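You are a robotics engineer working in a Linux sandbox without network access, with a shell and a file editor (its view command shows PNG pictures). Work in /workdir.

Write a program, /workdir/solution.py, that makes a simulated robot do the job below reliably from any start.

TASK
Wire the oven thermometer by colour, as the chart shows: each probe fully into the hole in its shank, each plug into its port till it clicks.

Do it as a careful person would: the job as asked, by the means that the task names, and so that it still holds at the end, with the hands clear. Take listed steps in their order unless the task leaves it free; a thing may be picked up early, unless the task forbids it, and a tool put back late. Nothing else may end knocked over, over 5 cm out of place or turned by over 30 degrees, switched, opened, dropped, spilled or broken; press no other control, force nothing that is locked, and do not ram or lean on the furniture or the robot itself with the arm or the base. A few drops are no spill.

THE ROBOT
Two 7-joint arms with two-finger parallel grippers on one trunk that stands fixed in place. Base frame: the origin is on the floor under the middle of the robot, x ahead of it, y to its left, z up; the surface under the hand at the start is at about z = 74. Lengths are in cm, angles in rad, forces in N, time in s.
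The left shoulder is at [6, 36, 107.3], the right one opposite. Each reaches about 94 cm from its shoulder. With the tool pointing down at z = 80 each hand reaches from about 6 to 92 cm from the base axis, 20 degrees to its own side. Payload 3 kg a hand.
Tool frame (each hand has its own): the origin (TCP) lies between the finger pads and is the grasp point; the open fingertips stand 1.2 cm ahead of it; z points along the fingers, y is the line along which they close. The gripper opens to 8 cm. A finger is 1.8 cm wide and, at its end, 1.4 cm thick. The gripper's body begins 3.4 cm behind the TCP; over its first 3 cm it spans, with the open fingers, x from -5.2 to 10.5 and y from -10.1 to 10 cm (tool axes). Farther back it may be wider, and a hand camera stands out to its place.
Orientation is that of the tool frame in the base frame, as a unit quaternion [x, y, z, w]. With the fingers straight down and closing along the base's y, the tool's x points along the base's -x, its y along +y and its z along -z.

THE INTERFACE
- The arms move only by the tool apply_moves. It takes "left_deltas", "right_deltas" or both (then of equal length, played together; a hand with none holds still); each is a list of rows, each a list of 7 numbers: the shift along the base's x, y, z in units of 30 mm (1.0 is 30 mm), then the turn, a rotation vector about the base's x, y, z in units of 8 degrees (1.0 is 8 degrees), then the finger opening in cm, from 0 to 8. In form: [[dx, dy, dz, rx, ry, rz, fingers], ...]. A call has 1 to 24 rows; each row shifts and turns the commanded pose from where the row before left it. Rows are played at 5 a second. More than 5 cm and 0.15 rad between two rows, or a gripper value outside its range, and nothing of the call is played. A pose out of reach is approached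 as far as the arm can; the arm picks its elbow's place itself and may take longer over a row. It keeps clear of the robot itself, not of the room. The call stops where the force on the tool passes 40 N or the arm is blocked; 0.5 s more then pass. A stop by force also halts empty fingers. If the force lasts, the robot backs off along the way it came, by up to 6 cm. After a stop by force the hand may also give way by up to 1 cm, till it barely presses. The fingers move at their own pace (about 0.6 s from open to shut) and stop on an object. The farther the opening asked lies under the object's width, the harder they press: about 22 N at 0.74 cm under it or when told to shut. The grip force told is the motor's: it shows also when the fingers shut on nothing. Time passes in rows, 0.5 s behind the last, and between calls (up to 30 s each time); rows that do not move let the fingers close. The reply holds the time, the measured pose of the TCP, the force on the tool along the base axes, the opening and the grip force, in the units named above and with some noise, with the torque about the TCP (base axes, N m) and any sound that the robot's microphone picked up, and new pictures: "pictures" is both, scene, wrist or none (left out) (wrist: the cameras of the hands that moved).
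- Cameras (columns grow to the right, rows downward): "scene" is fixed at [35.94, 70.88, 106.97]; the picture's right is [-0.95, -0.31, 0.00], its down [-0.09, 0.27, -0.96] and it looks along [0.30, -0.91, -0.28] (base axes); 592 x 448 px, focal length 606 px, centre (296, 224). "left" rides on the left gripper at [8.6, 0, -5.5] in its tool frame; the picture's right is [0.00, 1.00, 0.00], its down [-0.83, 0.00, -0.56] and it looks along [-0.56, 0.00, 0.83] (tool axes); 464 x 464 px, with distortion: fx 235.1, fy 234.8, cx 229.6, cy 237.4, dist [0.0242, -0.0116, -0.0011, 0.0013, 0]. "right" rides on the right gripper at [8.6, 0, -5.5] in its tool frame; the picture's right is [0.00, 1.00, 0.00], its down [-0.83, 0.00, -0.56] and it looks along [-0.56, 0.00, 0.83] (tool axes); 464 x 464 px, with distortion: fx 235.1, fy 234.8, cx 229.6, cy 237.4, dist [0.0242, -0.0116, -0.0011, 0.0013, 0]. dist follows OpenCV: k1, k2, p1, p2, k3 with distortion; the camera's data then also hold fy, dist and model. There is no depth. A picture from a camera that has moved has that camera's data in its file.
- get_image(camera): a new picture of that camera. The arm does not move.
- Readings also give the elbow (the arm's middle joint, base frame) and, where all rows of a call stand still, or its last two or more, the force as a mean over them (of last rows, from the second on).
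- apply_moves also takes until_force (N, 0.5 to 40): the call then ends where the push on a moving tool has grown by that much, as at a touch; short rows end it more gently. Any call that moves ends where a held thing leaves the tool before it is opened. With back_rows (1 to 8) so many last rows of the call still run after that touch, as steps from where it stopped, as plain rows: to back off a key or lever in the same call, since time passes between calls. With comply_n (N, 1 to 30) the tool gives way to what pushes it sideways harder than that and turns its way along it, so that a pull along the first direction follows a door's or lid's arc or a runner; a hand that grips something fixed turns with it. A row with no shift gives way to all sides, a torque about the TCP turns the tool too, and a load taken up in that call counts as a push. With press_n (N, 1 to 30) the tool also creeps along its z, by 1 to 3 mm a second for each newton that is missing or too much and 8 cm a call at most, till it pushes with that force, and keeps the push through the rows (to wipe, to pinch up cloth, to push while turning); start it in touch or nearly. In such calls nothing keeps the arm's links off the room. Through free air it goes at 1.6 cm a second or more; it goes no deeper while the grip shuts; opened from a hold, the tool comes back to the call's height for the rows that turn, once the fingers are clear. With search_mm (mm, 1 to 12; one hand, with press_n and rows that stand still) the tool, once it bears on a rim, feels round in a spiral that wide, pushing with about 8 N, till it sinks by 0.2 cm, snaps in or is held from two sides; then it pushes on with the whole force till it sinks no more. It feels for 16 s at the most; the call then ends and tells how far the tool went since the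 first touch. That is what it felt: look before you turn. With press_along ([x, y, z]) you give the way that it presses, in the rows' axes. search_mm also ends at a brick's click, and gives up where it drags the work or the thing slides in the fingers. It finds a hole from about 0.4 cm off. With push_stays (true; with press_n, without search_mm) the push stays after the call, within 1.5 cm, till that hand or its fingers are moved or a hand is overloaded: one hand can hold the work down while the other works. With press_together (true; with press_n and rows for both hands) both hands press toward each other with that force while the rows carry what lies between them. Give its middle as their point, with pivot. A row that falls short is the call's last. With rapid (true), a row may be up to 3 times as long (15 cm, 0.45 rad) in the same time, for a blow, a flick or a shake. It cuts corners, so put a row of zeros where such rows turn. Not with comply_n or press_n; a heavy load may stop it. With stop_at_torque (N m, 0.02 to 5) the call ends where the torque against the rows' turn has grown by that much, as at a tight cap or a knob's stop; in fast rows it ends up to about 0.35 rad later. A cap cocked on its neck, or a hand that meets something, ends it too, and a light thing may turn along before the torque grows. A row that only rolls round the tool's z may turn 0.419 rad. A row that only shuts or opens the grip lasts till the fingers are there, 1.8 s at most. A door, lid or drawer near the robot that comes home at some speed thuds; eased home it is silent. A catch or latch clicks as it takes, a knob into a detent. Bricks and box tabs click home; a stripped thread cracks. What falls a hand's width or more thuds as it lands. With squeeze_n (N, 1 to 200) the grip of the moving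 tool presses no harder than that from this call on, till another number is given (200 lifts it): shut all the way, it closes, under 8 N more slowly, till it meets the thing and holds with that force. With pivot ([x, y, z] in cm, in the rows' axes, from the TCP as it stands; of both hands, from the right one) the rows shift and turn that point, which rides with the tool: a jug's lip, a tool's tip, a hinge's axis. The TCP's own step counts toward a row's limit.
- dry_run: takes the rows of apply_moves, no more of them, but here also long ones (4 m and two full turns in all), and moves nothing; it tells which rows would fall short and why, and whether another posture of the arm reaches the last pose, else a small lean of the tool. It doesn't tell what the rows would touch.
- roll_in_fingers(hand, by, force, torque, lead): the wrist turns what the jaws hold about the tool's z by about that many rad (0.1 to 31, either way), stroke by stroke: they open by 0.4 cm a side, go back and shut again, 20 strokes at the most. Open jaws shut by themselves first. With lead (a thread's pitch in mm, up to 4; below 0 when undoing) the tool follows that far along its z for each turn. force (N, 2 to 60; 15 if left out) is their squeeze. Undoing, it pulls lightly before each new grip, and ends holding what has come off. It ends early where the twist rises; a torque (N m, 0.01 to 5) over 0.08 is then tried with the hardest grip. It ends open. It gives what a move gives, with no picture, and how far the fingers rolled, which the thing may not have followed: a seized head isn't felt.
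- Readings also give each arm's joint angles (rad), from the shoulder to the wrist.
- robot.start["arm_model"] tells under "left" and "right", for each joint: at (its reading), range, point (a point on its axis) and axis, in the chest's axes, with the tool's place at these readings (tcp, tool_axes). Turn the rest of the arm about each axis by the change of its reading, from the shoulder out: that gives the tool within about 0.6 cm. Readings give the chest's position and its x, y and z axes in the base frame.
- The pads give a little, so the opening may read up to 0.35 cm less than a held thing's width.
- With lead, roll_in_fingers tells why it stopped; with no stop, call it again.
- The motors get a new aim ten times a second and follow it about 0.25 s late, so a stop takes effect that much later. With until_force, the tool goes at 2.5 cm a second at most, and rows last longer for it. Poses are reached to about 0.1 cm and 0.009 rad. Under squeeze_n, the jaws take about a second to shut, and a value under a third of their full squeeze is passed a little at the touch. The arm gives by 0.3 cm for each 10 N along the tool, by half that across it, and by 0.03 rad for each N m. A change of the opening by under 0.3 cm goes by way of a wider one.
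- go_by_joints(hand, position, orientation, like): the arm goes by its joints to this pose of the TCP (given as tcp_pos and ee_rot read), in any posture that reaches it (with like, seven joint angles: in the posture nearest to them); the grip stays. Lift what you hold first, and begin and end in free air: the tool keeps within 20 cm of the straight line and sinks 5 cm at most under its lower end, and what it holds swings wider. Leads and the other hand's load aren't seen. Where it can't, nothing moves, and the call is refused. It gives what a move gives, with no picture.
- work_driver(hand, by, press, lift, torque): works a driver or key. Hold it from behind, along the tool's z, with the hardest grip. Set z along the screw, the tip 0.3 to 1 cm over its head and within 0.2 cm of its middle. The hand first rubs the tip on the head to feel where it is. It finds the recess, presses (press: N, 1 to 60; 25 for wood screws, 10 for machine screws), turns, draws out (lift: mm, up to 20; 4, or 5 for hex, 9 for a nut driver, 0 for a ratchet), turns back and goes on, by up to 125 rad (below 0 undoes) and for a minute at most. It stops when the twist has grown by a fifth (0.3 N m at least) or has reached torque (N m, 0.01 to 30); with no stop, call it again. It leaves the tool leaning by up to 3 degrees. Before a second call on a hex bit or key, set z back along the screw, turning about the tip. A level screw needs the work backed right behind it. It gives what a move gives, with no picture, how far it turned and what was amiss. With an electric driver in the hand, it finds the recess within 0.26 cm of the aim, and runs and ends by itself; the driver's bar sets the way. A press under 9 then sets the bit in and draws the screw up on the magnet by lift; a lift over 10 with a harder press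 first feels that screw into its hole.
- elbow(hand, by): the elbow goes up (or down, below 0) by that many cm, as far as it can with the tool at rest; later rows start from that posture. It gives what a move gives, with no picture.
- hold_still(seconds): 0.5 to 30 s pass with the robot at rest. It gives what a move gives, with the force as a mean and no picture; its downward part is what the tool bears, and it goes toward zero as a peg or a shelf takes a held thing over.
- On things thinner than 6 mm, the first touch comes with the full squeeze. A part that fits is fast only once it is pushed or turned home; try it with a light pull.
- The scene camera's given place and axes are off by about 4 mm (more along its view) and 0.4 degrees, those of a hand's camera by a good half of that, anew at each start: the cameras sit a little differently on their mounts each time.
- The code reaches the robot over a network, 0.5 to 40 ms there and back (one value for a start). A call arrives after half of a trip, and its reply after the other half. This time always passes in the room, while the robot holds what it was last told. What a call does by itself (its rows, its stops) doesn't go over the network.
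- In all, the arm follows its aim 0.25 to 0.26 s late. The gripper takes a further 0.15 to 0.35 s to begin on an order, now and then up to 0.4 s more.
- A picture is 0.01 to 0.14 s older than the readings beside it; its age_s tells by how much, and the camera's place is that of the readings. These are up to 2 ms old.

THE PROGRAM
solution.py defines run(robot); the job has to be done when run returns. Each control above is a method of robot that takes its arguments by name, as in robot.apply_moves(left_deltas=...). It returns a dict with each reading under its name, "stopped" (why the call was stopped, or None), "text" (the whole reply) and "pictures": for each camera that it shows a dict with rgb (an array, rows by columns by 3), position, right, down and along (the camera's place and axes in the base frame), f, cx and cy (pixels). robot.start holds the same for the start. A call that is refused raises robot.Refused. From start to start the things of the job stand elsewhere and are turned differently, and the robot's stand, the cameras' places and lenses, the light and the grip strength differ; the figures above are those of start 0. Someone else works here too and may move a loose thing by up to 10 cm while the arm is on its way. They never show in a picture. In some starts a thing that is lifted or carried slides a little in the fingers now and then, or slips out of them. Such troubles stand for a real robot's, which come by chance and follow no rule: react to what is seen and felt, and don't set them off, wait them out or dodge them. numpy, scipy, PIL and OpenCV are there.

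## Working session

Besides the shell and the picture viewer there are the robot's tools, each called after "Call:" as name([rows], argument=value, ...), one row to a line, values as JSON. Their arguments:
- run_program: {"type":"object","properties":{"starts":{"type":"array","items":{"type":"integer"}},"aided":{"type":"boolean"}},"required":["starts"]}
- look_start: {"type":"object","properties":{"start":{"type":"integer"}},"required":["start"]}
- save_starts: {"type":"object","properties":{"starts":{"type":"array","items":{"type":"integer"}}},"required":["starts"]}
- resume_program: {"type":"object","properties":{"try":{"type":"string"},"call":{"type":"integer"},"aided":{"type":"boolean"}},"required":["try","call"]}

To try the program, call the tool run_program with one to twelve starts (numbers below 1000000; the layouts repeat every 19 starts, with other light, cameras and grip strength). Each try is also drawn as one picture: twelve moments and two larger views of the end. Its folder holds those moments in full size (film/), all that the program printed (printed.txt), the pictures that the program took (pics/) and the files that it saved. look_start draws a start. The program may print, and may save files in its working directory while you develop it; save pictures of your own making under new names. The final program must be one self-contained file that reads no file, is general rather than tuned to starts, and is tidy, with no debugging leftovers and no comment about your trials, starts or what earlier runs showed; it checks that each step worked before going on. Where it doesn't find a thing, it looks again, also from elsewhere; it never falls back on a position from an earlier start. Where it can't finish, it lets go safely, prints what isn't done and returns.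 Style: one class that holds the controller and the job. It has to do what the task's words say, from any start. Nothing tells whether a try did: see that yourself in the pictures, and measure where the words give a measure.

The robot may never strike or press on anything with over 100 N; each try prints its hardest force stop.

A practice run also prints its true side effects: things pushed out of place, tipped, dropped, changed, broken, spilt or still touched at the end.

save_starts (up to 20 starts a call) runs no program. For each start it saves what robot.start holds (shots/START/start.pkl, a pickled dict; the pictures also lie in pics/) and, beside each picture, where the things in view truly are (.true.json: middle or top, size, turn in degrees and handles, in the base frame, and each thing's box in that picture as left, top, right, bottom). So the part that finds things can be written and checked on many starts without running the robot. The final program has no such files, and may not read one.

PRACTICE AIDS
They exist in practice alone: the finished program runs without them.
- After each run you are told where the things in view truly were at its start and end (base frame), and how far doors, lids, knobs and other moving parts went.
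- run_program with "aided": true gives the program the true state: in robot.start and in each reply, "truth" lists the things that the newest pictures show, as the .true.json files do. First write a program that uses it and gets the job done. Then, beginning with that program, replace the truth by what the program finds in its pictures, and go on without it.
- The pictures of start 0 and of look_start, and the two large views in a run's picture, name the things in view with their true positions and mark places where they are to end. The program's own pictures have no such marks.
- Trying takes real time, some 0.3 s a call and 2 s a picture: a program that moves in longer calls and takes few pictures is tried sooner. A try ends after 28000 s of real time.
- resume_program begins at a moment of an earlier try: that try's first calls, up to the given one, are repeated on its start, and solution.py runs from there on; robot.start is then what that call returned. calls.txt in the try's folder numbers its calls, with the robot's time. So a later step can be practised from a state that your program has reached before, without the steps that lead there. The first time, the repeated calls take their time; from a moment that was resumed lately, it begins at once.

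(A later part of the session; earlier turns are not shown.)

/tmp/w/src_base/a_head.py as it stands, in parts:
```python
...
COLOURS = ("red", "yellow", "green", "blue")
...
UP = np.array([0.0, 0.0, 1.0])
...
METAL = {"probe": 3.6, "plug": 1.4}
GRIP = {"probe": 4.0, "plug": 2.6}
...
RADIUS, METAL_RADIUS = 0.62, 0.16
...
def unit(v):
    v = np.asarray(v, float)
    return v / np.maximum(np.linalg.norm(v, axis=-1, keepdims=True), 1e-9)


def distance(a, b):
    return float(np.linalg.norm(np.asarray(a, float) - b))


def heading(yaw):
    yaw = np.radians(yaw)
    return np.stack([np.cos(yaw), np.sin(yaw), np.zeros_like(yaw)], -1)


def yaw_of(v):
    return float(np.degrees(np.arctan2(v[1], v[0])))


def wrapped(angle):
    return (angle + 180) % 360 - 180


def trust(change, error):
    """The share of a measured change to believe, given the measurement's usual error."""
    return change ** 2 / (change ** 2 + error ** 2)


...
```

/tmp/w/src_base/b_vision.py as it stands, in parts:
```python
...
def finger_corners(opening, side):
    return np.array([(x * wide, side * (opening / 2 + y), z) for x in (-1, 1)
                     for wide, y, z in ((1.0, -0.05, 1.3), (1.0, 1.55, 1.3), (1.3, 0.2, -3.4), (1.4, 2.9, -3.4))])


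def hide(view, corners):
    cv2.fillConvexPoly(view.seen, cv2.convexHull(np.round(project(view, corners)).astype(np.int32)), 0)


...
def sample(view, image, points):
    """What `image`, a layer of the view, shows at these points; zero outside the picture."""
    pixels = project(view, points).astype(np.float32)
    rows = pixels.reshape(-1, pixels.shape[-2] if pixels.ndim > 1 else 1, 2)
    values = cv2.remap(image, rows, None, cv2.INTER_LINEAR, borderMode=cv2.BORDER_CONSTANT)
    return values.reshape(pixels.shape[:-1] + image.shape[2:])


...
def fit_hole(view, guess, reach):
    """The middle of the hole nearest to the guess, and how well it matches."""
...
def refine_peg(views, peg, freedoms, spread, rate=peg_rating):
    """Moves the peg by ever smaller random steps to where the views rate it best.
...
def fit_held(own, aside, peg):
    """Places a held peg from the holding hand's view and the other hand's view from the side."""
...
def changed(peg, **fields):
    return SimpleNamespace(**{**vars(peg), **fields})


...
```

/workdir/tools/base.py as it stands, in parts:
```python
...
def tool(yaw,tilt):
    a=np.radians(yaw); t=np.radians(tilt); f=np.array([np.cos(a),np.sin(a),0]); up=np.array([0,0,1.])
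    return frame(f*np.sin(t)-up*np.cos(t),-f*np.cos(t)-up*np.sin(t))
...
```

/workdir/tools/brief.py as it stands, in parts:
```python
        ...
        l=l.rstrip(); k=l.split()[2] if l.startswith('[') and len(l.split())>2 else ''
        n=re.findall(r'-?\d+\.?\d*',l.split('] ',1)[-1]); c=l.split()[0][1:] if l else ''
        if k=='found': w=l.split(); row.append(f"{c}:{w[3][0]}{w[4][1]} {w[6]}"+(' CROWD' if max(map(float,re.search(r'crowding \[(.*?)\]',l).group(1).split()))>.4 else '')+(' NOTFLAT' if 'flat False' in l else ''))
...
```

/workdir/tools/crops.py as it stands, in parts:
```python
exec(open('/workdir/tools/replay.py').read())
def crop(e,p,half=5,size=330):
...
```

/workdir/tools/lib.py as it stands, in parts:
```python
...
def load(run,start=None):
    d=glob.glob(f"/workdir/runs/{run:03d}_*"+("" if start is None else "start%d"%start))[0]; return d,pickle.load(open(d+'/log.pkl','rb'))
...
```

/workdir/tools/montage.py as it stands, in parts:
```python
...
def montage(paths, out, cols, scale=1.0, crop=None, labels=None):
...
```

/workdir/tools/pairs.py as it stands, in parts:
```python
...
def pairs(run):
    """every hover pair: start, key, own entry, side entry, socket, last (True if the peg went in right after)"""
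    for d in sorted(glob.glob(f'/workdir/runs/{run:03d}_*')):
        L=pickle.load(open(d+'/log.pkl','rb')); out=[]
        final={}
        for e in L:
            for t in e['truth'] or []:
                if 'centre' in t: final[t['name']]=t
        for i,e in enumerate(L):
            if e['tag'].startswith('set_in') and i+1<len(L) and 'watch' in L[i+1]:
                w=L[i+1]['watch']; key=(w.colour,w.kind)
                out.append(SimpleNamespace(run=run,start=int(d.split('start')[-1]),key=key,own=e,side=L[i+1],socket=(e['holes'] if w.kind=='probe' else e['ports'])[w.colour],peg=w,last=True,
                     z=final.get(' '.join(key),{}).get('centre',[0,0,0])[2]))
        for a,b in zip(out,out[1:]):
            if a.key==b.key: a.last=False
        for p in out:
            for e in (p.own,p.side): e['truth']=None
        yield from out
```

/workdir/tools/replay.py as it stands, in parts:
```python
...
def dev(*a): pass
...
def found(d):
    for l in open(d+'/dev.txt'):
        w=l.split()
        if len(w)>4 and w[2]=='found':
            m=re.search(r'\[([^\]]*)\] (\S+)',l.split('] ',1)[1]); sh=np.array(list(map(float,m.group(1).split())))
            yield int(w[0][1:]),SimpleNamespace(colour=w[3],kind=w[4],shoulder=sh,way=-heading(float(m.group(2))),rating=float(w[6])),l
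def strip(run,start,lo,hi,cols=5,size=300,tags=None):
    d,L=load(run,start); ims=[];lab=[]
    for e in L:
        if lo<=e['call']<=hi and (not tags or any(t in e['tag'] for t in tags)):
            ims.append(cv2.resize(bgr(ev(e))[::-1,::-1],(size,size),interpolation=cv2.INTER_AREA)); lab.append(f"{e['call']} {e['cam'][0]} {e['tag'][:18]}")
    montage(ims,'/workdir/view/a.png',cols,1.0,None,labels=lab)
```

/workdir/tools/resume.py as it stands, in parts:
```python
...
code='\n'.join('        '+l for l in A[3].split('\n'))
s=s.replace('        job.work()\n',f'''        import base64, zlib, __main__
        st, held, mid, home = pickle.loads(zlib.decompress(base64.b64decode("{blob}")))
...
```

```bash
cd /workdir && cat tools/dev.py | head -70; grep -n "def fit_held" -B2 -A48 src/b_vision.py; grep -n "def fit_hole" -A32 src/b_vision.py
```

```text
# ======================================================================== development only
import pickle, time, traceback, sys
np.set_printoptions(precision=2, suppress=True, linewidth=220)
DEV = SimpleNamespace(log=[], truth={}, calls=0, job=None, out=None, maps=0)
CAP = 1500
def dev_held(job, hand, view, peg):
    DEV.log[-1]['held'] = peg
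def dev_watch(job, hand, held):
    tcp, axes = job.tcp(hand), job.axes(hand)
    DEV.log[-1]['watch'] = changed(held, shoulder=tcp + axes @ held.shoulder, way=axes @ held.way)
def _fmt(a):
    if isinstance(a, (float, np.floating)): return f"{a:.2f}"
    if isinstance(a, (tuple, list)): return "(" + " ".join(_fmt(x) for x in a) + ")"
    return str(a)
def dev(*a):
    t = DEV.job.reading["time"] if DEV.job else 0
    DEV.out.write(f"[{DEV.calls} {t:.0f}s] " + " ".join(_fmt(x) for x in a) + "\n"); DEV.out.flush()
def dev_view(job, hand, reply):
    DEV.log.append(dict(call=DEV.calls, tag=sys._getframe(2).f_code.co_name + "<" + sys._getframe(3).f_code.co_name, cam=hand, pic=reply["pictures"][hand], truth=reply.get("truth"),
                        read={k: v for k, v in reply.items() if k not in ("pictures", "text", "truth")}, mount=job.mount[hand].copy(),
                        table=job.table, ports=job.ports and {k: v.copy() for k, v in job.ports.items()}, holes=job.holes and {k: v.copy() for k, v in job.holes.items()}, seated=set(job.seated), lying=dict(job.lying)))
def dev_error(peg):
    t = DEV.truth.get(peg.colour + " " + peg.kind)
    if t is None: return ""
    c = peg.shoulder - peg.way * (0.7 if peg.kind == "probe" else 1.1)
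    return f"err{c - t['centre']} tilt{t['tilt']} yaw{t['yaw']}"
def dev_calibrated(job):
    dev("calibrated table", job.table, job.row()[0], np.array(list(job.holes.values())).ravel())
def dev_map(job, view):
    im = np.ascontiguousarray(sample(view, view.rgb, job.map_grid)[..., ::-1].astype(np.uint8))
    im[job.clutter] = im[job.clutter] // 2 + np.array([100, 0, 100], np.uint8); c = job.cords.any(-1); im[c] = im[c] // 2 + 120
    for p in job.lying.values():
        a, b = [tuple(((p.shoulder + p.way * k - job.map_grid[0, 0])[:2] / job.MAP_STEP).astype(int)) for k in (METAL[p.kind], -GRIP[p.kind])]
        cv2.line(im, a, b, (0, 0, 0), 1)
    cv2.imwrite(f"map_{DEV.calls:03d}.jpg", im)
class Spy:
    def __init__(s, robot): s._r = robot
    def __getattr__(s, name):
        f = getattr(s._r, name)
        if name in ("start", "Refused"): return f
        def call(**kw):
            DEV.calls += 1
            if DEV.job.reading['time'] > CAP: raise RuntimeError('time cap')
            rep = f(**kw)
            if rep.get("truth") is not None and rep.get("pictures"):
                for t in rep["truth"]:
                    o = DEV.truth.get(t["name"])
                    if o and "centre" in t and any(k in t["name"] for k in ("shank", "thermometer")) and distance(o["centre"], t["centre"]) > 0.6: dev("MOVED", t["name"], np.subtract(t["centre"], o["centre"]))
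                    DEV.truth[t["name"]] = t
            if rep.get("stopped") and "until_force" not in kw and "press_n" not in kw: dev("STOP", rep["stopped"][:200])
            heard = [l for l in rep["text"].split("\n") if "heard" in l]
            if heard and "snap" not in heard[0]: dev("HEARD", heard)
            return rep
        return call
def run(robot):
    DEV.out = open("dev.txt", "w")
    DEV.job = job = Wiring(Spy(robot))
    try:
        job.work()
    except Exception:
        print(traceback.format_exc()[-300:]); DEV.out.write(traceback.format_exc())
    finally:
        dev("end cpu", time.process_time())
        pickle.dump(DEV.log, open("log.pkl", "wb"))
281-
282-
283:def fit_held(own, aside, peg):
284-    """Places a held peg from the holding hand's view and the other hand's view from the side."""
285-    still, across = np.zeros(3), own.tool[:, 1]
286-    deep = np.cross(across, peg.way)
287-    in_pads = [(deep, still), (still, across * 0.4)]
288-    near_side = np.sign((aside.eye - own.tcp) @ across)
289-    hide(aside, own.tcp + finger_corners(2 * RADIUS, near_side) @ own.tool.T)
290-    peg = refine_peg([own, aside], peg, [(peg.way, still), *in_pads], 0.5)
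291-    outline = peg.rating
292-    peg = refine_peg([own], peg, [(peg.way, still)], 0.2)
293-    peg = refine_peg([own, aside], peg, [*in_pads, (across * 0.5, still), (still, deep * 0.15)], 0.13, edge_rating)
294-    return changed(peg, outline=outline)
295-
296-
297-def find_pegs(view, colour, height, middle, reach):
298-    """All that looks like a level probe or plug of this colour at this height, the best first."""
299-    step = 0.15
300-    grid = level_grid([*middle[:2], height], reach, step)
301-    blobs = cv2.blur(sample(view, view.tint[colour], grid) * sample(view, view.seen, grid), (7, 7))
302-    yaws, slides = (part.ravel() for part in np.meshgrid(np.arange(0, 360, 10.0), np.arange(-1.8, 1.9, 0.3)))
303-    ways, still = heading(yaws), np.zeros(3)
304-    level = [((1, 0, 0), still), ((0, 1, 0), still), (still, UP * 0.5)]
305-    found = []
306-    for cell in peaks(blobs, 7, 0.35, 80):
307-        for kind in KINDS:
308-            shoulders = grid[cell] + ways * (GRIP[kind] / 2 + slides)[:, None]
309-            rating = peg_rating(view, colour, kind, shoulders, ways, 0.35)
310-            best = rating.argmax()
311-            if rating[best] > 0.3:
312-                found.append(SimpleNamespace(colour=colour, kind=kind, shoulder=shoulders[best], way=ways[best],
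313-                                             rating=rating[best]))
314-    found = sorted(found, key=lambda peg: -peg.rating)[:12]
315-    pegs = []
316-    for peg in sorted((refine_peg([view], peg, level, 0.25) for peg in found), key=lambda peg: -peg.rating):
317-        if all(axis_distance(other, grip_middle(peg)) > 0.9 for other in pegs):
318-            pegs.append(peg)
319-    return pegs
320-
321-
322-def cord_over(view, colour, socket, reach):
323-    """Whether a view from above shows a cord of this colour within this reach of the socket."""
324-    offsets = level_grid([0, 0, 0], reach, 0.1).reshape(-1, 3)
325-    radius = np.linalg.norm(offsets, axis=1)
326-    near = socket + offsets[(radius > 0.5) & (radius < reach)]
327-    return np.sum(sample(view, thin_tint(view, colour, socket), near) > 0.35) > 10
328-
329-
330-def cord_aside(view, colour, socket):
331-    """How far to the left of the socket the held peg's cord runs down the holding hand's picture, if near."""
159:def fit_hole(view, guess, reach):
160-    """The middle of the hole nearest to the guess, and how well it matches."""
161-    step = 0.04
162-    grid, score = hole_scores(view, guess, reach, step)
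163-    row, column = np.array(np.unravel_index(score[1:-1, 1:-1].argmax(), score[1:-1, 1:-1].shape)) + 1
164-    shift = [np.clip(0.5 * (low - high) / min(low - 2 * top + high, -1e-6), -1, 1) for low, top, high
165-             in (score[row, column - 1:column + 2], score[row - 1:row + 2, column])]
166-    return grid[row, column] + step * np.array([*shift, 0]), float(score[row, column])
167-
168-
169-def hole_spots(view, middle, reach):
170-    """The holes that the view shows in meat around this place, the plainest first."""
171-    step = 0.08
172-    grid, score = hole_scores(view, middle, reach, step)
173-    meat = cv2.filter2D(sample(view, view.tint["red"], grid), -1, ring_filter(0.6, 1.3, step, 1.3))
174-    return [grid[cell] for cell in peaks((score * np.clip(meat / 0.12, 0, 1)).astype(np.float32), 6, HOLE_MATCH, 10)]
175-
176-
177-def find_holes(view, table, ports):
178-    """The places of the four holes in their row beside the thermometer, or None."""
179-    near = np.array([*np.mean(list(ports.values()), 0)[:2], table + HOLE_HEIGHT])
180-    spots = [spot for spot in hole_spots(view, near, 28) if distance(spot, near) > 6.5]
181-    rows = (np.array(row) for row in itertools.combinations(spots, 4))
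182-    return next((row for row in rows if np.abs(row_places(*row_pose(row), HOLE_PITCH) - row).max() < 1.0), None)
183-
184-
185-def ties_shown(view, holes, back):
186-    """For each colour and hole: how plainly such a tie shows on the hole's shank, with the bone along `back`."""
187-    ties = holes + back * TIE_DISTANCE + UP * (TIE_HEIGHT - HOLE_HEIGHT)
188-    band = (ties[:, None, None] + np.linspace(-1.5, 1.5, 16)[:, None, None] * back
189-            + np.linspace(-0.6, 0.6, 5)[:, None] * np.cross(UP, back))
190-    shown = [np.ptp(sample(view, view.tint[colour], band).mean(2), axis=1) for colour in COLOURS]
191-    return np.array(shown) * (sample(view, view.seen, band).min((1, 2)) > 0.5)
```

```bash
cd /workdir && cat > /tmp/w/h.py <<'EOF'
exec(open('/workdir/tools/replay.py').read())
R=[]
for d in sorted(glob.glob('/workdir/runs/02[4789]_*')+glob.glob('/workdir/runs/031_*')):
    L=pickle.load(open(d+'/log.pkl','rb'))
    lines=[l for l in open(d+'/dev.txt') if l.startswith('[')]
    T={}
    for i,e in enumerate(L):
        now={t['name']:t for t in e['truth'] or []}; T.update(now)
        if 'watch' in e and e['watch'].kind=='probe':
            own=L[i-1]; c=e['watch'].colour; h=own['cam']
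            if own['cam']==e['cam']: continue
            nxt=[l for l in lines if int(l.split()[0][1:])>e['call']]
            k=[j for j,l in enumerate(nxt) if l.split()[2] in('met','RESULT','watch')][:1]
            if not k or ' met ' not in nxt[k[0]] or any(' shed ' in l for l in nxt[:k[0]]): continue
            num=lambda l:np.array(list(map(float,re.findall(r'-?\d+\.?\d*',l.split('] ',1)[-1]))))
            met=num(nxt[k[0]]); aimed=num(nxt[k[0]-1])
            vo,va=ev(own),ev(e); before=e['watch']
            peg=fit_held(vo,va,before); raw=peg
            if peg.rating>.4 and peg.outline>.08:
                turn=np.degrees(distance(peg.way,before.way)); way=unit(before.way+trust(turn,1)*(peg.way-before.way))
                peg=changed(peg,way=way,shoulder=peg.shoulder+(peg.way-way)*1.8)
            else: continue
            ah=unit(np.cross(vo.tool[:,1],UP)*[1,1,0]); lf=np.cross(UP,ah); M=np.column_stack([ah,lf,UP])
            t=T[c+' probe']; sh=T.get(c+'-tied lamb shank')
            if sh is None: continue
            hole=np.array(sh['centre'])-3.1*heading(sh['yaw']); hole[2]=sh['foot_top_z'][1]
            known=own['holes'][c].copy(); est,q=fit_hole(vo,known,1.2); k0=known.copy()
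            if q>.7: known+=(est-known)*trust(distance(est,known),.045)
            R.append(dict(d=d,c=c,hand=h,miss=met[2]<.9,depth=met[2],aim=aimed[:3]@M,met=np.r_[met[:2],0]@M,peg=peg,raw=raw,t=t,M=M,hole=hole,known=known,k0=k0,est=est,q=q,sh=sh,call=e['call'],
              turn=wrapped(yaw_of(va.tool[:,1])-yaw_of(vo.tool[:,1])),before=before))
pickle.dump(R,open('/tmp/w/h.pkl','wb')); print(len(R)); print(R[0]['t'],R[0]['sh'])
EOF
timeout 560 python3 /tmp/w/h.py
```

```text
273
{'name': 'red probe', 'centre': [66.3, 11.8, 88.2], 'size': [1.2, 1.2, 8.6], 'yaw': 45.0, 'tilt': 1, 'foot_top_z': [83.9, 92.5]} {'name': 'red-tied lamb shank', 'centre': [69.4, 12.0, 77.2], 'size': [13.5, 5.5, 5.5], 'yaw': 1.0, 'tilt': 0, 'foot_top_z': [74.4, 79.9]}
```

```bash
cd /workdir && cat > /tmp/w/i.py <<'EOF'
exec(open('/workdir/tools/replay.py').read())
R=pickle.load(open('/tmp/w/h.pkl','rb'))
import matplotlib; matplotlib.use('Agg'); import matplotlib.pyplot as plt
fig,ax=plt.subplots(2,4,figsize=(16,8))
for r in R:
    p,M,t=r['peg'],r['M'],r['t']
    r['cen']=(np.array(t['centre'])-(p.shoulder-p.way*.7))@M      # true - est
    r['herr']=(r['hole']-r['known'])@M
    r['way']=(p.way@M)[:2]*57.3
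    r['e']=r['cen']-r['herr']+r['aim']
    i=COLOURS.index(r['c'])
    ax[0,i].plot(r['e'][1],r['e'][0],'rx' if r['miss'] else 'g.')
    ax[1,i].plot(r['way'][0],r['cen'][0],'rx' if r['miss'] else 'g.')
for i in range(4):
    ax[0,i].set(title=COLOURS[i],xlim=(-.4,.4),ylim=(-.4,.4),xlabel='left',ylabel='ahead'); ax[0,i].grid()
    ax[1,i].set(xlabel='est way ahead deg',ylabel='centre err ahead',ylim=(-.4,.4),xlim=(-8,8)); ax[1,i].grid()
plt.tight_layout(); plt.savefig('/workdir/view/a.png',dpi=65)
for c in COLOURS:
    for turn in (68,78,90,102,115,125):
        s=[r for r in R if r['c']==c and abs(abs(r['turn'])-turn)<4]
        if s: print(c,turn,len(s),sum(r['miss'] for r in s),'cen',np.median([r['cen'] for r in s],0).round(2),'hole',np.median([r['herr'] for r in s],0).round(2),'way',np.median([r['way'] for r in s],0).round(1),'tilt',np.mean([r['t']['tilt'] for r in s]).round(1))
EOF
python3 /tmp/w/i.py
```

```text
Traceback (most recent call last):
  File "/tmp/w/i.py", line 3, in <module>
    import matplotlib; matplotlib.use('Agg'); import matplotlib.pyplot as plt
    ^^^^^^^^^^^^^^^^^
ModuleNotFoundError: No module named 'matplotlib'
```

View /workdir/view/a.png

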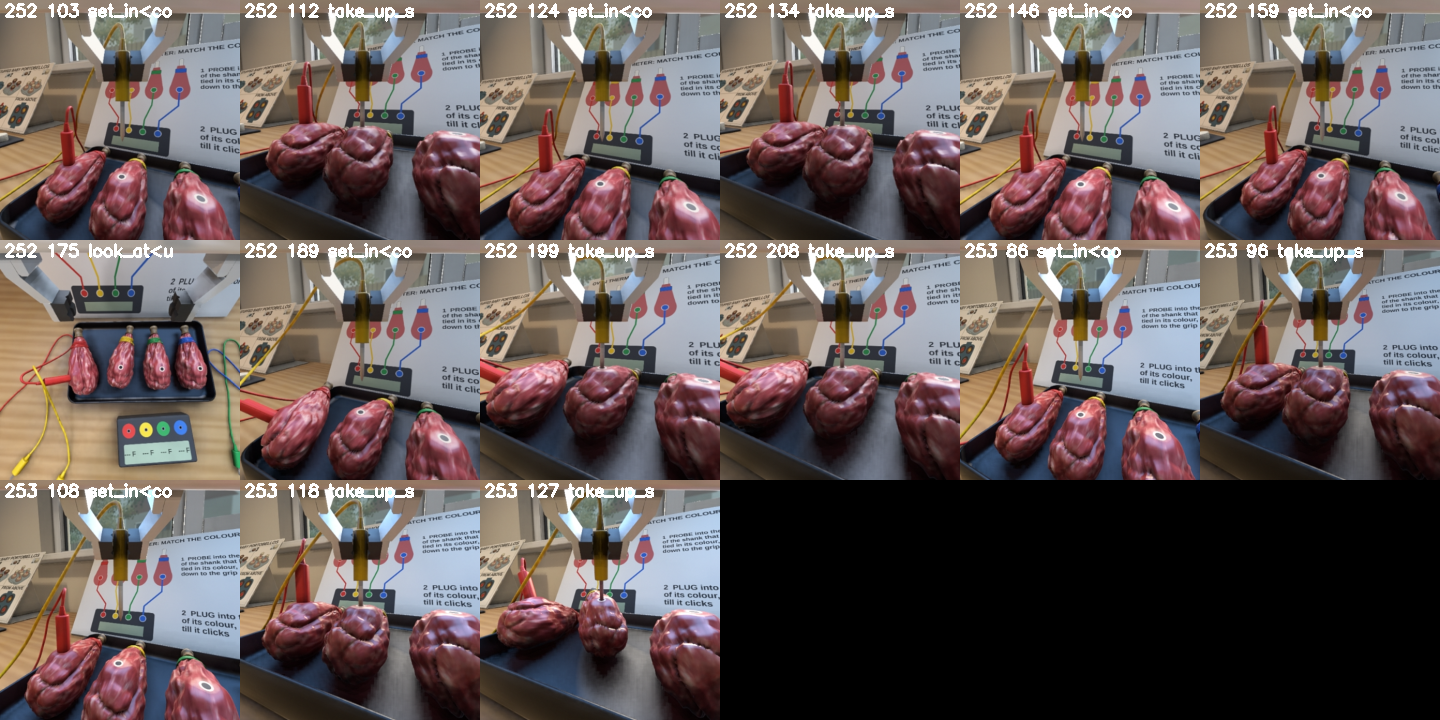

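```bash
cd /workdir && cat > /tmp/w/i.py <<'EOF'
exec(open('/workdir/tools/replay.py').read())
R=pickle.load(open('/tmp/w/h.pkl','rb'))
S=300
im=np.full((2*S,4*S,3),255,np.uint8)
def dot(row,col,x,y,lx,ly,miss):
    p=(int(col*S+S/2+np.clip(x/lx,-1,1)*(S/2-4)),int(row*S+S/2-np.clip(y/ly,-1,1)*(S/2-4)))
    cv2.circle(im,p,3,(0,0,255) if miss else (0,160,0),-1)
for row in range(2):
  for col in range(4):
    cv2.rectangle(im,(col*S,row*S),(col*S+S,row*S+S),(0,0,0)); cv2.line(im,(col*S+S//2,row*S),(col*S+S//2,row*S+S),(200,200,200)); cv2.line(im,(col*S,row*S+S//2),(col*S+S,row*S+S//2),(200,200,200))
    cv2.putText(im,COLOURS[col]+(' err left/ahead +-.4' if row==0 else ' way(+-8) / cen ahead'),(col*S+5,row*S+15),0,.45,(0,0,0))
for r in R:
    p,M,t=r['peg'],r['M'],r['t']
    r['cen']=(np.array(t['centre'])-(p.shoulder-p.way*.7))@M      # true - est
    r['herr']=(r['hole']-r['known'])@M
    r['way']=(p.way@M)[:2]*57.3
    r['e']=r['cen']-r['herr']+r['aim']
    i=COLOURS.index(r['c'])
    dot(0,i,r['e'][1],r['e'][0],.4,.4,r['miss']); dot(1,i,r['way'][0],r['cen'][0],8,.4,r['miss'])
cv2.imwrite('/workdir/view/a.png',im)
for c in COLOURS:
    for turn in (68,78,90,102,115,125):
        s=[r for r in R if r['c']==c and abs(abs(r['turn'])-turn)<4]
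        if s: print(c,turn,len(s),sum(r['miss'] for r in s),'cen',np.median([r['cen'] for r in s],0).round(2),'hole',np.median([r['herr'] for r in s],0).round(2),'way',np.median([r['way'] for r in s],0).round(1),'tilt',np.mean([r['t']['tilt'] for r in s]).round(1))
EOF
python3 /tmp/w/i.py
```

```text
red 78 4 0 cen [-0.02  0.03  0.04] hole [ 0.02  0.06 -0.02] way [-0.8 -0.2] tilt 1.0
red 90 7 1 cen [-0.01 -0.04  0.07] hole [ 0.02  0.06 -0.04] way [-0.1 -0.1] tilt 0.9
red 102 22 0 cen [-0.01  0.    0.03] hole [-0.02  0.07 -0.03] way [-0.7  0.1] tilt 0.9
red 115 26 3 cen [-0.01  0.    0.01] hole [-0.07  0.05 -0.03] way [-0.7  0.2] tilt 1.2
yellow 78 75 23 cen [-0.07 -0.01  0.02] hole [ 0.03  0.08 -0.03] way [-1.3  0.1] tilt 1.0
green 102 75 19 cen [-0.01 -0.01 -0.02] hole [ 0.    0.09 -0.04] way [-0.4  0.1] tilt 1.3
blue 78 16 4 cen [-0.03 -0.02 -0.03] hole [-0.03  0.06 -0.04] way [-0.6 -0.1] tilt 1.4
blue 90 4 0 cen [ 0.01 -0.03 -0.04] hole [-0.    0.09 -0.05] way [-0.8 -0.1] tilt 0.8
blue 102 12 0 cen [-0.01  0.01 -0.02] hole [-0.    0.09 -0.05] way [-1.4  0.1] tilt 0.8
blue 115 32 8 cen [-0.03 -0.02 -0.03] hole [ 0.06  0.05 -0.04] way [-1.  0.] tilt 1.2
```

View /workdir/view/a.png

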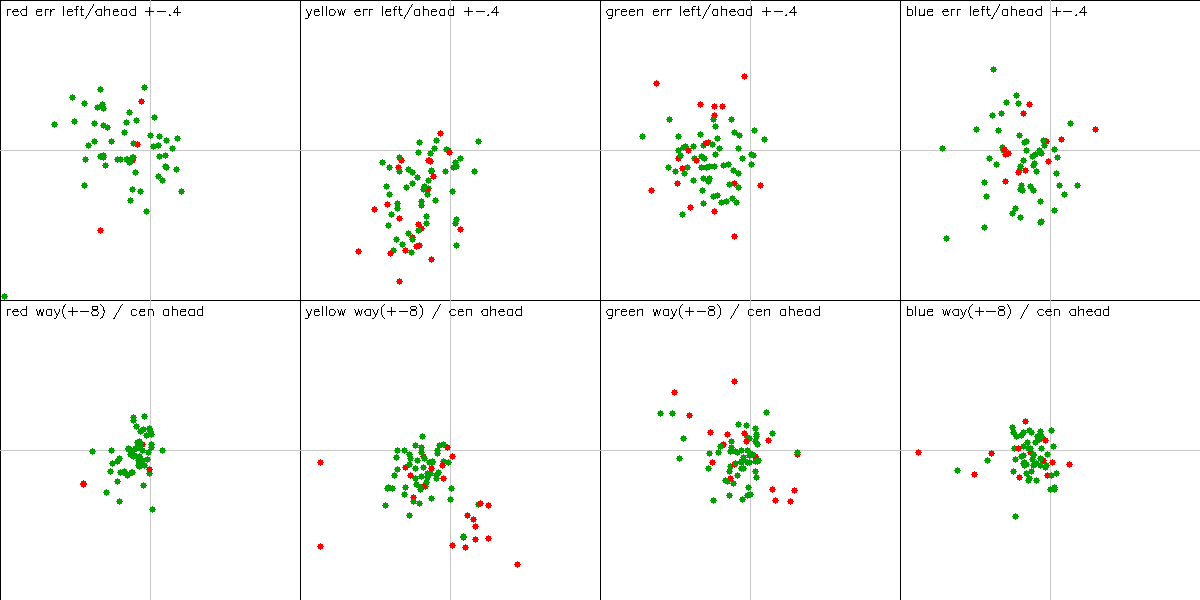

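```bash
cd /workdir && sed -n 192,282p src/b_vision.py; cat > /tmp/w/j.py <<'EOF'
exec(open('/workdir/tools/replay.py').read())
R=pickle.load(open('/tmp/w/h.pkl','rb'))
ims=[];lab=[];cache={}
for r in R:
    p,M,t=r['peg'],r['M'],r['t']
    cen=(np.array(t['centre'])-(p.shoulder-p.way*.7))@M
    if abs(cen[0])>.135 and r['miss']:
        if r['d'] not in cache: cache={r['d']:pickle.load(open(r['d']+'/log.pkl','rb'))}
        e=[e for e in cache[r['d']] if e['call']==r['call']][0]; v=ev(e)
        side=unit(np.cross(v.eye-p.shoulder,UP))
        g=p.shoulder+np.arange(5.2,-4.6,-.03)[:,None,None]*UP+np.arange(-2.4,2.4,.03)[:,None]*side
        im=np.ascontiguousarray(sample(v,v.rgb,g)[...,::-1].astype(np.uint8))
        for k,rad in ((3.6,0),(3,.16),(2,.16),(1,.16),(0,.62),(-1,.62),(-2,.62),(-3,.62),(-4,.62)):
            for s in(-1,1):
                q=p.way*k+side*rad*s; cv2.circle(im,(int((q@side+2.4)/.03),int((5.2-q[2])/.03)),1,(0,255,0),-1)
        ims.append(im); lab.append(f"{r['d'][-3:]} {r['call']} {cen[0]:.2f}")
montage(ims[:24],'/workdir/view/a.png',8,1.0,None,labels=lab[:24]); print(len(ims))
EOF
python3 /tmp/w/j.py
```

```text
def name_holes(views, holes):
    """Gives each colour its hole, by the ties that these views show on the shanks."""
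    back = heading(row_pose(holes)[1] - 90)
    shown = sum(ties_shown(view, holes, back) for view in views)
    return dict(zip(COLOURS, holes[linear_sum_assignment(shown, maximize=True)[1]]))


def find_moved_hole(view, colour, holes, back):
    """Searches around a hole's old place for one that is none of the others; of several, takes that with its tie."""
    spots = [spot for spot in hole_spots(view, holes[colour], 13)
             if all(distance(spot, holes[other]) > 2 for other in COLOURS if other != colour)]
    ways = heading(yaw_of(back) + np.arange(-24.0, 25, 8))
    return max(spots, default=holes[colour],
               key=lambda spot: max(ties_shown(view, spot[None], way)[COLOURS.index(colour), 0] for way in ways))


# ---------------------------------------------------------------------------------------------------------- pegs

def peg_rating(view, colour, kind, shoulders, ways, margin):
    """How well each pose's outline parts the colour from its surroundings: about 1 at the best, 0 for nothing."""
    length = GRIP[kind]
    shoulders, ways = shoulders[:, None], ways[:, None]
    ray = unit(shoulders - ways * length / 2 - view.eye)
    side = unit(np.cross(ways, ray))
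    deep = np.cross(side, ways)
    lengthwise = ways / np.maximum((deep * ray).sum(-1, keepdims=True), 0.4)
    tint = view.tint[colour]

    def contrast(points, outward):
        return (sample(view, tint, points - outward * margin) - sample(view, tint, points + outward * margin)).mean(1)

    def face(end, sign, offsets):
        offsets = np.array(offsets)[:, None]
        bulge = -sign * np.sign(((end - view.eye) * ways).sum(-1, keepdims=True)) * np.sqrt(RADIUS ** 2 - offsets ** 2)
        return end + side * offsets + deep * bulge

    spine = shoulders - ways * np.linspace(0.3, length - 0.3, 6)[:, None]
    flanks = np.array([contrast(spine + sign * side * RADIUS, sign * side) for sign in (-1, 1)])
    front = contrast(face(shoulders, 1, [-0.4, -0.25, 0.25, 0.4]), lengthwise)
    rear = face(shoulders - ways * length, -1, [-0.47, 0.47])
    beyond = np.array([0.5, 0.8, 1.1])[:, None]
    relief = sample(view, tint, shoulders - ways * (length + beyond)) - sample(view, tint, shoulders + ways * beyond)
    longer = sample(view, tint, np.concatenate([shoulders - ways * (length + 1.05) + side * [[-0.33], [0.33]],
                                                shoulders + ways * 0.9 + side * [[-0.33], [0.33]]], 1))
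    return (0.22 * flanks.mean(0) + 0.28 * flanks.min(0) + 0.22 * front + 0.16 * contrast(rear, -lengthwise)
            + 0.12 * relief.mean(1) - 0.45 * longer.reshape(-1, 2, 2).min(2).sum(1))


def edge_rating(view, colour, kind, shoulders, ways, margin):
    """How sharp the picture is along each pose's flanks, of grip and metal, where the first pose's aren't hidden."""
    shoulders, ways = shoulders[:, None], ways[:, None]
    side = unit(np.cross(ways, shoulders - view.eye))
    margin = max(margin - 0.1, 0.8 * distance(shoulders[0, 0], view.eye) / view.focal[0])
    spine = shoulders - ways * np.linspace(0.15, GRIP[kind] - 0.15, 16)[:, None]
    metal = shoulders + ways * np.linspace(0.4, METAL[kind] - 0.4, 10)[:, None]

    def sharpness(points, outward):
        inner, outer = (np.sqrt(sample(view, view.rgb, points + outward * by)) for by in (-margin, margin))
        step = np.linalg.norm(inner - outer, axis=-1)
        return step / (step + 3) * (sample(view, view.seen, points[0] + outward[0] * 0.1) > 0.5)

    rating = 0
    for outward in (side, -side):
        flank = spine + outward * (RADIUS - 0.02)
        inner, outer = (sample(view, view.tint[colour], flank + outward * by) for by in (-margin - 0.1, margin + 0.15))
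        rating += (np.clip(2.5 * inner, 0, 1) * np.clip(1.3 - 2 * outer, 0, 1) * sharpness(flank, outward)).mean(1)
        rating += 0.8 * sharpness(metal + outward * METAL_RADIUS, outward).mean(1)
    return rating / 2


def refine_peg(views, peg, freedoms, spread, rate=peg_rating):
    """Moves the peg by ever smaller random steps to where the views rate it best.

    Each freedom is a pair: a shift, and a turn (rotation vector) about the middle of the grip."""
    shifts, turns = (np.array(part, float) for part in zip(*freedoms))
    chance = np.random.default_rng(0)
    half = GRIP[peg.kind] / 2
    middle, way = peg.shoulder - peg.way * half, peg.way
    for size in spread * 0.72 ** np.arange(9):
        steps = chance.normal(size=(40 * max(3, len(freedoms)), len(freedoms))) * size
        steps[0] = 0
        middles, ways = middle + steps @ shifts, Rotation.from_rotvec(steps @ turns).apply(way)
        rating = np.mean([rate(view, peg.colour, peg.kind, middles + ways * half, ways,
                               max(0.14, 0.6 * size, 0.0075 * distance(middle, view.eye))) for view in views], 0)
        top = np.argsort(-rating)[:6]
        middle, way = middles[top].mean(0), unit(ways[top].mean(0))
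    return changed(peg, shoulder=middle + way * half, way=way, rating=float(rating[top].mean()))


16
```

View /workdir/view/a.png

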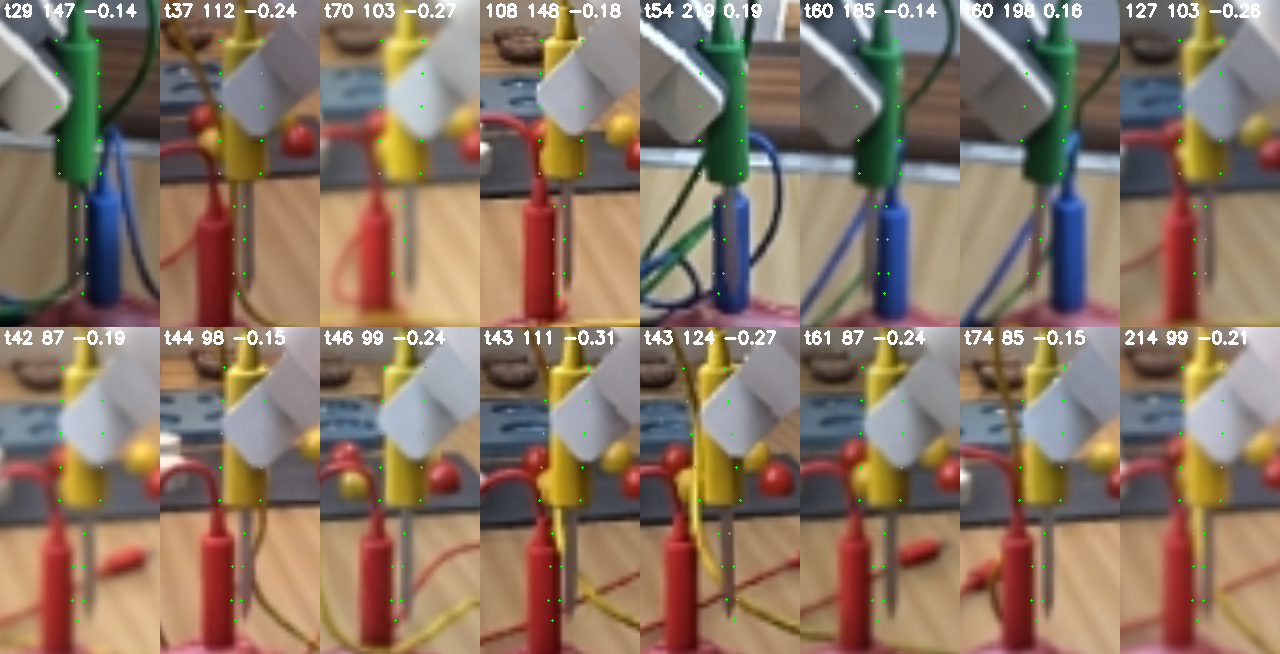

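```bash
cd /workdir && sed -n 1,75p src/b_vision.py; cat > /tmp/w/k.py <<'EOF'
exec(open('/workdir/tools/replay.py').read())
R=pickle.load(open('/tmp/w/h.pkl','rb'))
for r in R:
    p,M,t=r['peg'],r['M'],r['t']
    if t['tilt']>=3: print(r['c'],t['tilt'],t['yaw'],'heading',round(yaw_of(M[:,0])),'est',((p.way@M)[:2]*57.3).round(1),'lean yaw',round(yaw_of(p.way)),t['size'])
EOF
python3 /tmp/w/k.py | head -30
```

```text
# ------------------------------------------------------------------------------------------------------ pictures

def make_view(picture, tcp, axes, opening, mount):
    """A hand camera's picture with its geometry, how strongly each pixel shows each colour, and what the hand hides."""
    rgb = np.ascontiguousarray(picture["rgb"], np.float32)
    red, green, blue = np.moveaxis(np.log(cv2.GaussianBlur(rgb, (0, 0), 0.6) + 8), -1, 0)
    a, b = red - green, green - blue
    tints = {"red": (a - 0.7 * np.abs(b) - 0.15) / 0.85, "yellow": np.minimum(b - 1.5 * a, a + b - 0.3) / 0.7,
             "green": np.minimum(-a, b - 0.5 * a) / 0.8, "blue": (np.minimum(-a, -b) + 0.15) / 0.75}
    given = Rotation.from_matrix(np.column_stack([picture[name] for name in ("right", "down", "along")]))
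    view = SimpleNamespace(
        rgb=rgb, warmth=a + b, tint={colour: np.clip(tints[colour], 0, 1) for colour in COLOURS},
        tcp=tcp, tool=axes, given=given.as_matrix(), dist=np.asarray(picture.get("dist", np.zeros(5)), float),
        focal=np.array([picture["f"], picture.get("fy", picture["f"])]),
        centre=np.array([picture["cx"], picture["cy"]]))
    set_mount(view, mount)
    view.seen = np.ones(rgb.shape[:2], np.float32)
    body = [(x, y, -3.4) for x in (-1.9, 2.1) for y in np.linspace(-10, 10, 9)]
    for part in (body, finger_corners(opening, -1), finger_corners(opening, 1)):
        hide(view, tcp + np.array(part) @ axes.T)
    return view


def finger_corners(opening, side):
    return np.array([(x * wide, side * (opening / 2 + y), z) for x in (-1, 1)
                     for wide, y, z in ((1.0, -0.05, 1.3), (1.0, 1.55, 1.3), (1.3, 0.2, -3.4), (1.4, 2.9, -3.4))])


def hide(view, corners):
    cv2.fillConvexPoly(view.seen, cv2.convexHull(np.round(project(view, corners)).astype(np.int32)), 0)


def set_mount(view, mount):
    """Places the camera by its mount's error: a shift and a twist in the camera's own axes."""
    view.eye = view.tcp + view.given @ (CAMERA_PLACE @ CAMERA_AXES + mount[:3])
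    view.axes = view.given @ Rotation.from_rotvec(mount[3:]).as_matrix()


def project(view, points):
    local = (points - view.eye) @ view.axes
    depth = np.maximum(local[..., 2], 0.05)
    x, y = np.clip(local[..., 0] / depth, -1.6, 1.6), np.clip(local[..., 1] / depth, -1.6, 1.6)
    k1, k2, p1, p2, k3 = view.dist
    r2 = x * x + y * y
    gain = 1 + r2 * (k1 + r2 * (k2 + r2 * k3))
    bent = [x * gain + 2 * p1 * x * y + p2 * (r2 + 2 * x * x), y * gain + p1 * (r2 + 2 * y * y) + 2 * p2 * x * y]
    return view.centre + view.focal * np.stack(bent, -1)


def sample(view, image, points):
    """What `image`, a layer of the view, shows at these points; zero outside the picture."""
    pixels = project(view, points).astype(np.float32)
    rows = pixels.reshape(-1, pixels.shape[-2] if pixels.ndim > 1 else 1, 2)
    values = cv2.remap(image, rows, None, cv2.INTER_LINEAR, borderMode=cv2.BORDER_CONSTANT)
    return values.reshape(pixels.shape[:-1] + image.shape[2:])


def thin_tint(view, colour, near):
    """How strongly each pixel shows something of this colour that is no wider than a peg near this place."""
    size = int(1.8 * view.focal[0] / distance(view.eye, near)) | 1
    tint = np.maximum(view.tint[colour], 0.3 if colour == "blue" else 0)
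    return cv2.morphologyEx(tint, cv2.MORPH_TOPHAT, np.ones((size, size), np.uint8))


def ring_filter(inner, outer, step, size):
    count = int(np.ceil(size / step))
    radius = np.hypot(*np.mgrid[-count:count + 1, -count:count + 1]) * step
    ring = ((radius >= inner) & (radius <= outer)).astype(np.float32)
    return ring / ring.sum()


def peaks(score, apart, least, most):
    """Rows and columns of the highest local maxima."""
    rows, columns = np.nonzero((score >= cv2.dilate(score, np.ones((2 * apart + 1,) * 2, np.uint8))) & (score > least))
green 6 6.0 heading 6 est [-4.9 -0.1] lean yaw -173 [1.2, 1.2, 8.6]
green 3 90.0 heading 0 est [-3.9  0.4] lean yaw 174 [1.2, 1.2, 8.6]
red 3 45.0 heading -45 est [-3.6  0.3] lean yaw 130 [1.2, 1.2, 8.6]
red 3 44.0 heading -45 est [0.1 0.1] lean yaw -17 [1.2, 1.2, 8.6]
green 4 90.0 heading 0 est [0.3 0.7] lean yaw 66 [1.2, 1.2, 8.6]
green 5 90.0 heading 0 est [-4.3  0.5] lean yaw 173 [1.2, 1.2, 8.6]
red 3 45.0 heading -45 est [-3.2  0.1] lean yaw 133 [1.2, 1.2, 8.6]
blue 3 108.0 heading 18 est [-4.1 -0.4] lean yaw -157 [1.2, 1.2, 8.6]
green 3 3.0 heading 7 est [ 2.6 -0.1] lean yaw 6 [1.2, 1.2, 8.6]
blue 6 135.0 heading 45 est [-7.2  0. ] lean yaw -135 [1.2, 1.2, 8.6]
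green 4 90.0 heading 0 est [-0.3  0.1] lean yaw 155 [1.2, 1.2, 8.6]
green 3 90.0 heading 0 est [2.2 0.5] lean yaw 13 [1.2, 1.2, 8.6]
green 6 90.0 heading 0 est [-4.1  0.5] lean yaw 173 [1.2, 1.2, 8.6]
yellow 4 112.0 heading 23 est [ 1.6 -0.3] lean yaw 12 [1.2, 1.2, 8.6]
green 3 98.0 heading 8 est [-3.7 -0.4] lean yaw -167 [1.2, 1.2, 8.6]
yellow 6 112.0 heading 22 est [-7.1 -0. ] lean yaw -158 [1.2, 1.2, 8.6]
blue 3 68.0 heading -22 est [-3.4  0.3] lean yaw 153 [1.2, 1.2, 8.6]
blue 3 62.0 heading -26 est [ 1.  -0.5] lean yaw -50 [1.2, 1.2, 8.6]
blue 4 73.0 heading -17 est [-5.1  0.3] lean yaw 160 [1.2, 1.2, 8.6]
```

```bash
cd /workdir && nproc && free -g | head -2 && cat > /tmp/w/l0.py <<'EOF'
exec(open('/workdir/tools/replay.py').read())
R=pickle.load(open('/tmp/w/h.pkl','rb')); out=[]; cache={}
for r in R:
    if r['d'] not in cache: cache={r['d']:pickle.load(open(r['d']+'/log.pkl','rb'))}
    L=cache[r['d']]; i=[i for i,e in enumerate(L) if e['call']==r['call']][0]
    r['own'],r['aside']=L[i-1],L[i]; out.append(r)
pickle.dump(out,open('/tmp/w/h2.pkl','wb'))
EOF
python3 /tmp/w/l0.py; cat > /tmp/w/l.py <<'EOF'
import os; os.environ['OMP_NUM_THREADS']='1'
exec(open('/workdir/tools/replay.py').read())
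cv2.setNumThreads(1)
R=pickle.load(open('/tmp/w/h2.pkl','rb'))
def make_edge(mode,k=.15,base=.5,wm=.8):
  def edge_rating(view, colour, kind, shoulders, ways, margin):
    shoulders, ways = shoulders[:, None], ways[:, None]
    side = unit(np.cross(ways, shoulders - view.eye))
    margin = max(margin - 0.1, 0.8 * distance(shoulders[0, 0], view.eye) / view.focal[0])
    spine = shoulders - ways * np.linspace(0.15, GRIP[kind] - 0.15, 16)[:, None]
    metal = shoulders + ways * np.linspace(0.4, METAL[kind] - 0.4, 10)[:, None]
    def sharpness(points, outward):
        inner, outer = (np.sqrt(sample(view, view.rgb, points + outward * by)) for by in (-margin, margin))
        step = np.linalg.norm(inner - outer, axis=-1)
        return step / (step + 3) * (sample(view, view.seen, points[0] + outward[0] * 0.1) > 0.5)
    def sat(points):
        c=sample(view,view.rgb,points); return np.ptp(c,axis=-1)/(c.max(-1)+8)
    rating = 0; ms=[]
    for outward in (side, -side):
        flank = spine + outward * (RADIUS - 0.02)
        inner, outer = (sample(view, view.tint[colour], flank + outward * by) for by in (-margin - 0.1, margin + 0.15))
        rating += (np.clip(2.5 * inner, 0, 1) * np.clip(1.3 - 2 * outer, 0, 1) * sharpness(flank, outward)).mean(1)
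        m=sharpness(metal + outward * METAL_RADIUS, outward)
        if 'pol' in mode: m=m*np.clip((sat(metal+outward*(METAL_RADIUS+margin))-sat(metal))/k+base,0,1)
        if 'grey' in mode: m=m*np.clip((base-sat(metal))/k,0,1)
        ms.append(m)
    rating+=wm*((2*np.minimum(*ms)) if 'min' in mode else ms[0]+ms[1]).mean(1)
    return rating / 2
  return edge_rating
exec(open('/tmp/w/variants.py').read())
def one(i):
    r=R[i]; res=[]; vo,va=ev(r['own']),ev(r['aside']); before=r['before']; M,t=r['M'],r['t']
    still, across = np.zeros(3), vo.tool[:, 1]; deep = np.cross(across, before.way); in_pads = [(deep, still), (still, across * 0.4)]
    hide(va, vo.tcp + finger_corners(2 * RADIUS, np.sign((va.eye - vo.tcp) @ across)) @ vo.tool.T)
    p0 = refine_peg([vo, va], before, [(before.way, still), *in_pads], 0.5); p0 = refine_peg([vo], p0, [(p0.way, still)], 0.2)
    for name,er in V.items():
        peg = refine_peg([vo, va], p0, [*in_pads, (across * 0.5, still), (still, deep * 0.15)], 0.13, er)
        turn=np.degrees(distance(peg.way,before.way)); way=unit(before.way+trust(turn,1)*(peg.way-before.way))
        peg=changed(peg,way=way,shoulder=peg.shoulder+(peg.way-way)*1.8)
        cen=((np.array(t['centre'])-(peg.shoulder-peg.way*.7))@M); w=(peg.way@M)[0]*57.3
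        res.append((cen[0],cen[1],w,cen[0]+4.3*np.radians(-t['tilt']-w),peg.rating))
    return res
if 1:
    import multiprocessing as mp
    with mp.get_context('fork').Pool() as P: A=np.array(P.map(one,range(len(R))))
    pickle.dump((list(V),A),open('/tmp/w/l.pkl','wb'))
    col=np.array([COLOURS.index(r['c']) for r in R]); miss=np.array([r['miss'] for r in R])
    for j,name in enumerate(V):
        a=A[:,j]
        print(f"{name:22s} cen rms {a[:,0].std():.3f} mean by colour",[round(a[col==c,0].mean(),2) for c in range(4)],f"|cen|>.13: {(abs(a[:,0])>.13).sum()}  tip rms {np.sqrt((a[:,3]**2).mean()):.3f} mean {a[:,3].mean():.2f} >.2: {(abs(a[:,3])>.2).sum()} lat {a[:,1].std():.3f} rating p2 {np.percentile(a[:,4],2):.2f} med {np.median(a[:,4]):.2f}")
EOF
cat > /tmp/w/variants.py <<'EOF'
V={'base':make_edge(''),'pol':make_edge('pol'),'pol.08':make_edge('pol',.08),'pol0':make_edge('pol',.12,.2),'polmin':make_edge('polmin'),'min':make_edge('min'),'grey':make_edge('grey',.25,.5),'nometal':make_edge('',wm=0)}
EOF
sed -i 's/^__name__=.x.$/__name__="__main__"/' /dev/null; time timeout 560 python3 - <<'EOF'
import sys
src=open('/tmp/w/l.py').read().replace("R=pickle.load","__name__='__main__'\nR=pickle.load",1)
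exec(src,sys.modules['__main__'].__dict__)
EOF
```

```text
2
               total        used        free      shared  buff/cache   available
Mem:               3           0           1           0           2           3
base                   cen rms 0.072 mean by colour [np.float64(-0.02), np.float64(-0.09), np.float64(-0.01), np.float64(-0.02)] |cen|>.13: 30  tip rms 0.136 mean -0.05 >.2: 28 lat 0.040 rating p2 0.49 med 0.65
pol                    cen rms 0.082 mean by colour [np.float64(-0.05), np.float64(-0.13), np.float64(-0.07), np.float64(-0.06)] |cen|>.13: 67  tip rms 0.234 mean -0.14 >.2: 107 lat 0.045 rating p2 0.31 med 0.46
pol.08                 cen rms 0.081 mean by colour [np.float64(-0.06), np.float64(-0.12), np.float64(-0.07), np.float64(-0.07)] |cen|>.13: 68  tip rms 0.242 mean -0.14 >.2: 117 lat 0.047 rating p2 0.32 med 0.48
pol0                   cen rms 0.084 mean by colour [np.float64(-0.05), np.float64(-0.13), np.float64(-0.07), np.float64(-0.08)] |cen|>.13: 80  tip rms 0.251 mean -0.15 >.2: 128 lat 0.046 rating p2 0.28 med 0.42
polmin                 cen rms 0.064 mean by colour [np.float64(-0.05), np.float64(-0.09), np.float64(-0.07), np.float64(-0.05)] |cen|>.13: 43  tip rms 0.189 mean -0.12 >.2: 72 lat 0.043 rating p2 0.27 med 0.40
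min                    cen rms 0.068 mean by colour [np.float64(-0.02), np.float64(-0.08), np.float64(-0.02), np.float64(-0.02)] |cen|>.13: 24  tip rms 0.129 mean -0.05 >.2: 23 lat 0.039 rating p2 0.45 med 0.62
grey                   cen rms 0.066 mean by colour [np.float64(-0.03), np.float64(-0.08), np.float64(-0.03), np.float64(-0.02)] |cen|>.13: 29  tip rms 0.144 mean -0.06 >.2: 33 lat 0.040 rating p2 0.43 med 0.58
nometal                cen rms 0.084 mean by colour [np.float64(-0.02), np.float64(-0.13), np.float64(-0.02), np.float64(-0.03)] |cen|>.13: 54  tip rms 0.196 mean -0.07 >.2: 71 lat 0.041 rating p2 0.17 med 0.25sed: couldn't edit /dev/null: not a regular file

real	1m6.373s
user	2m5.702s
sys	0m1.746s
```

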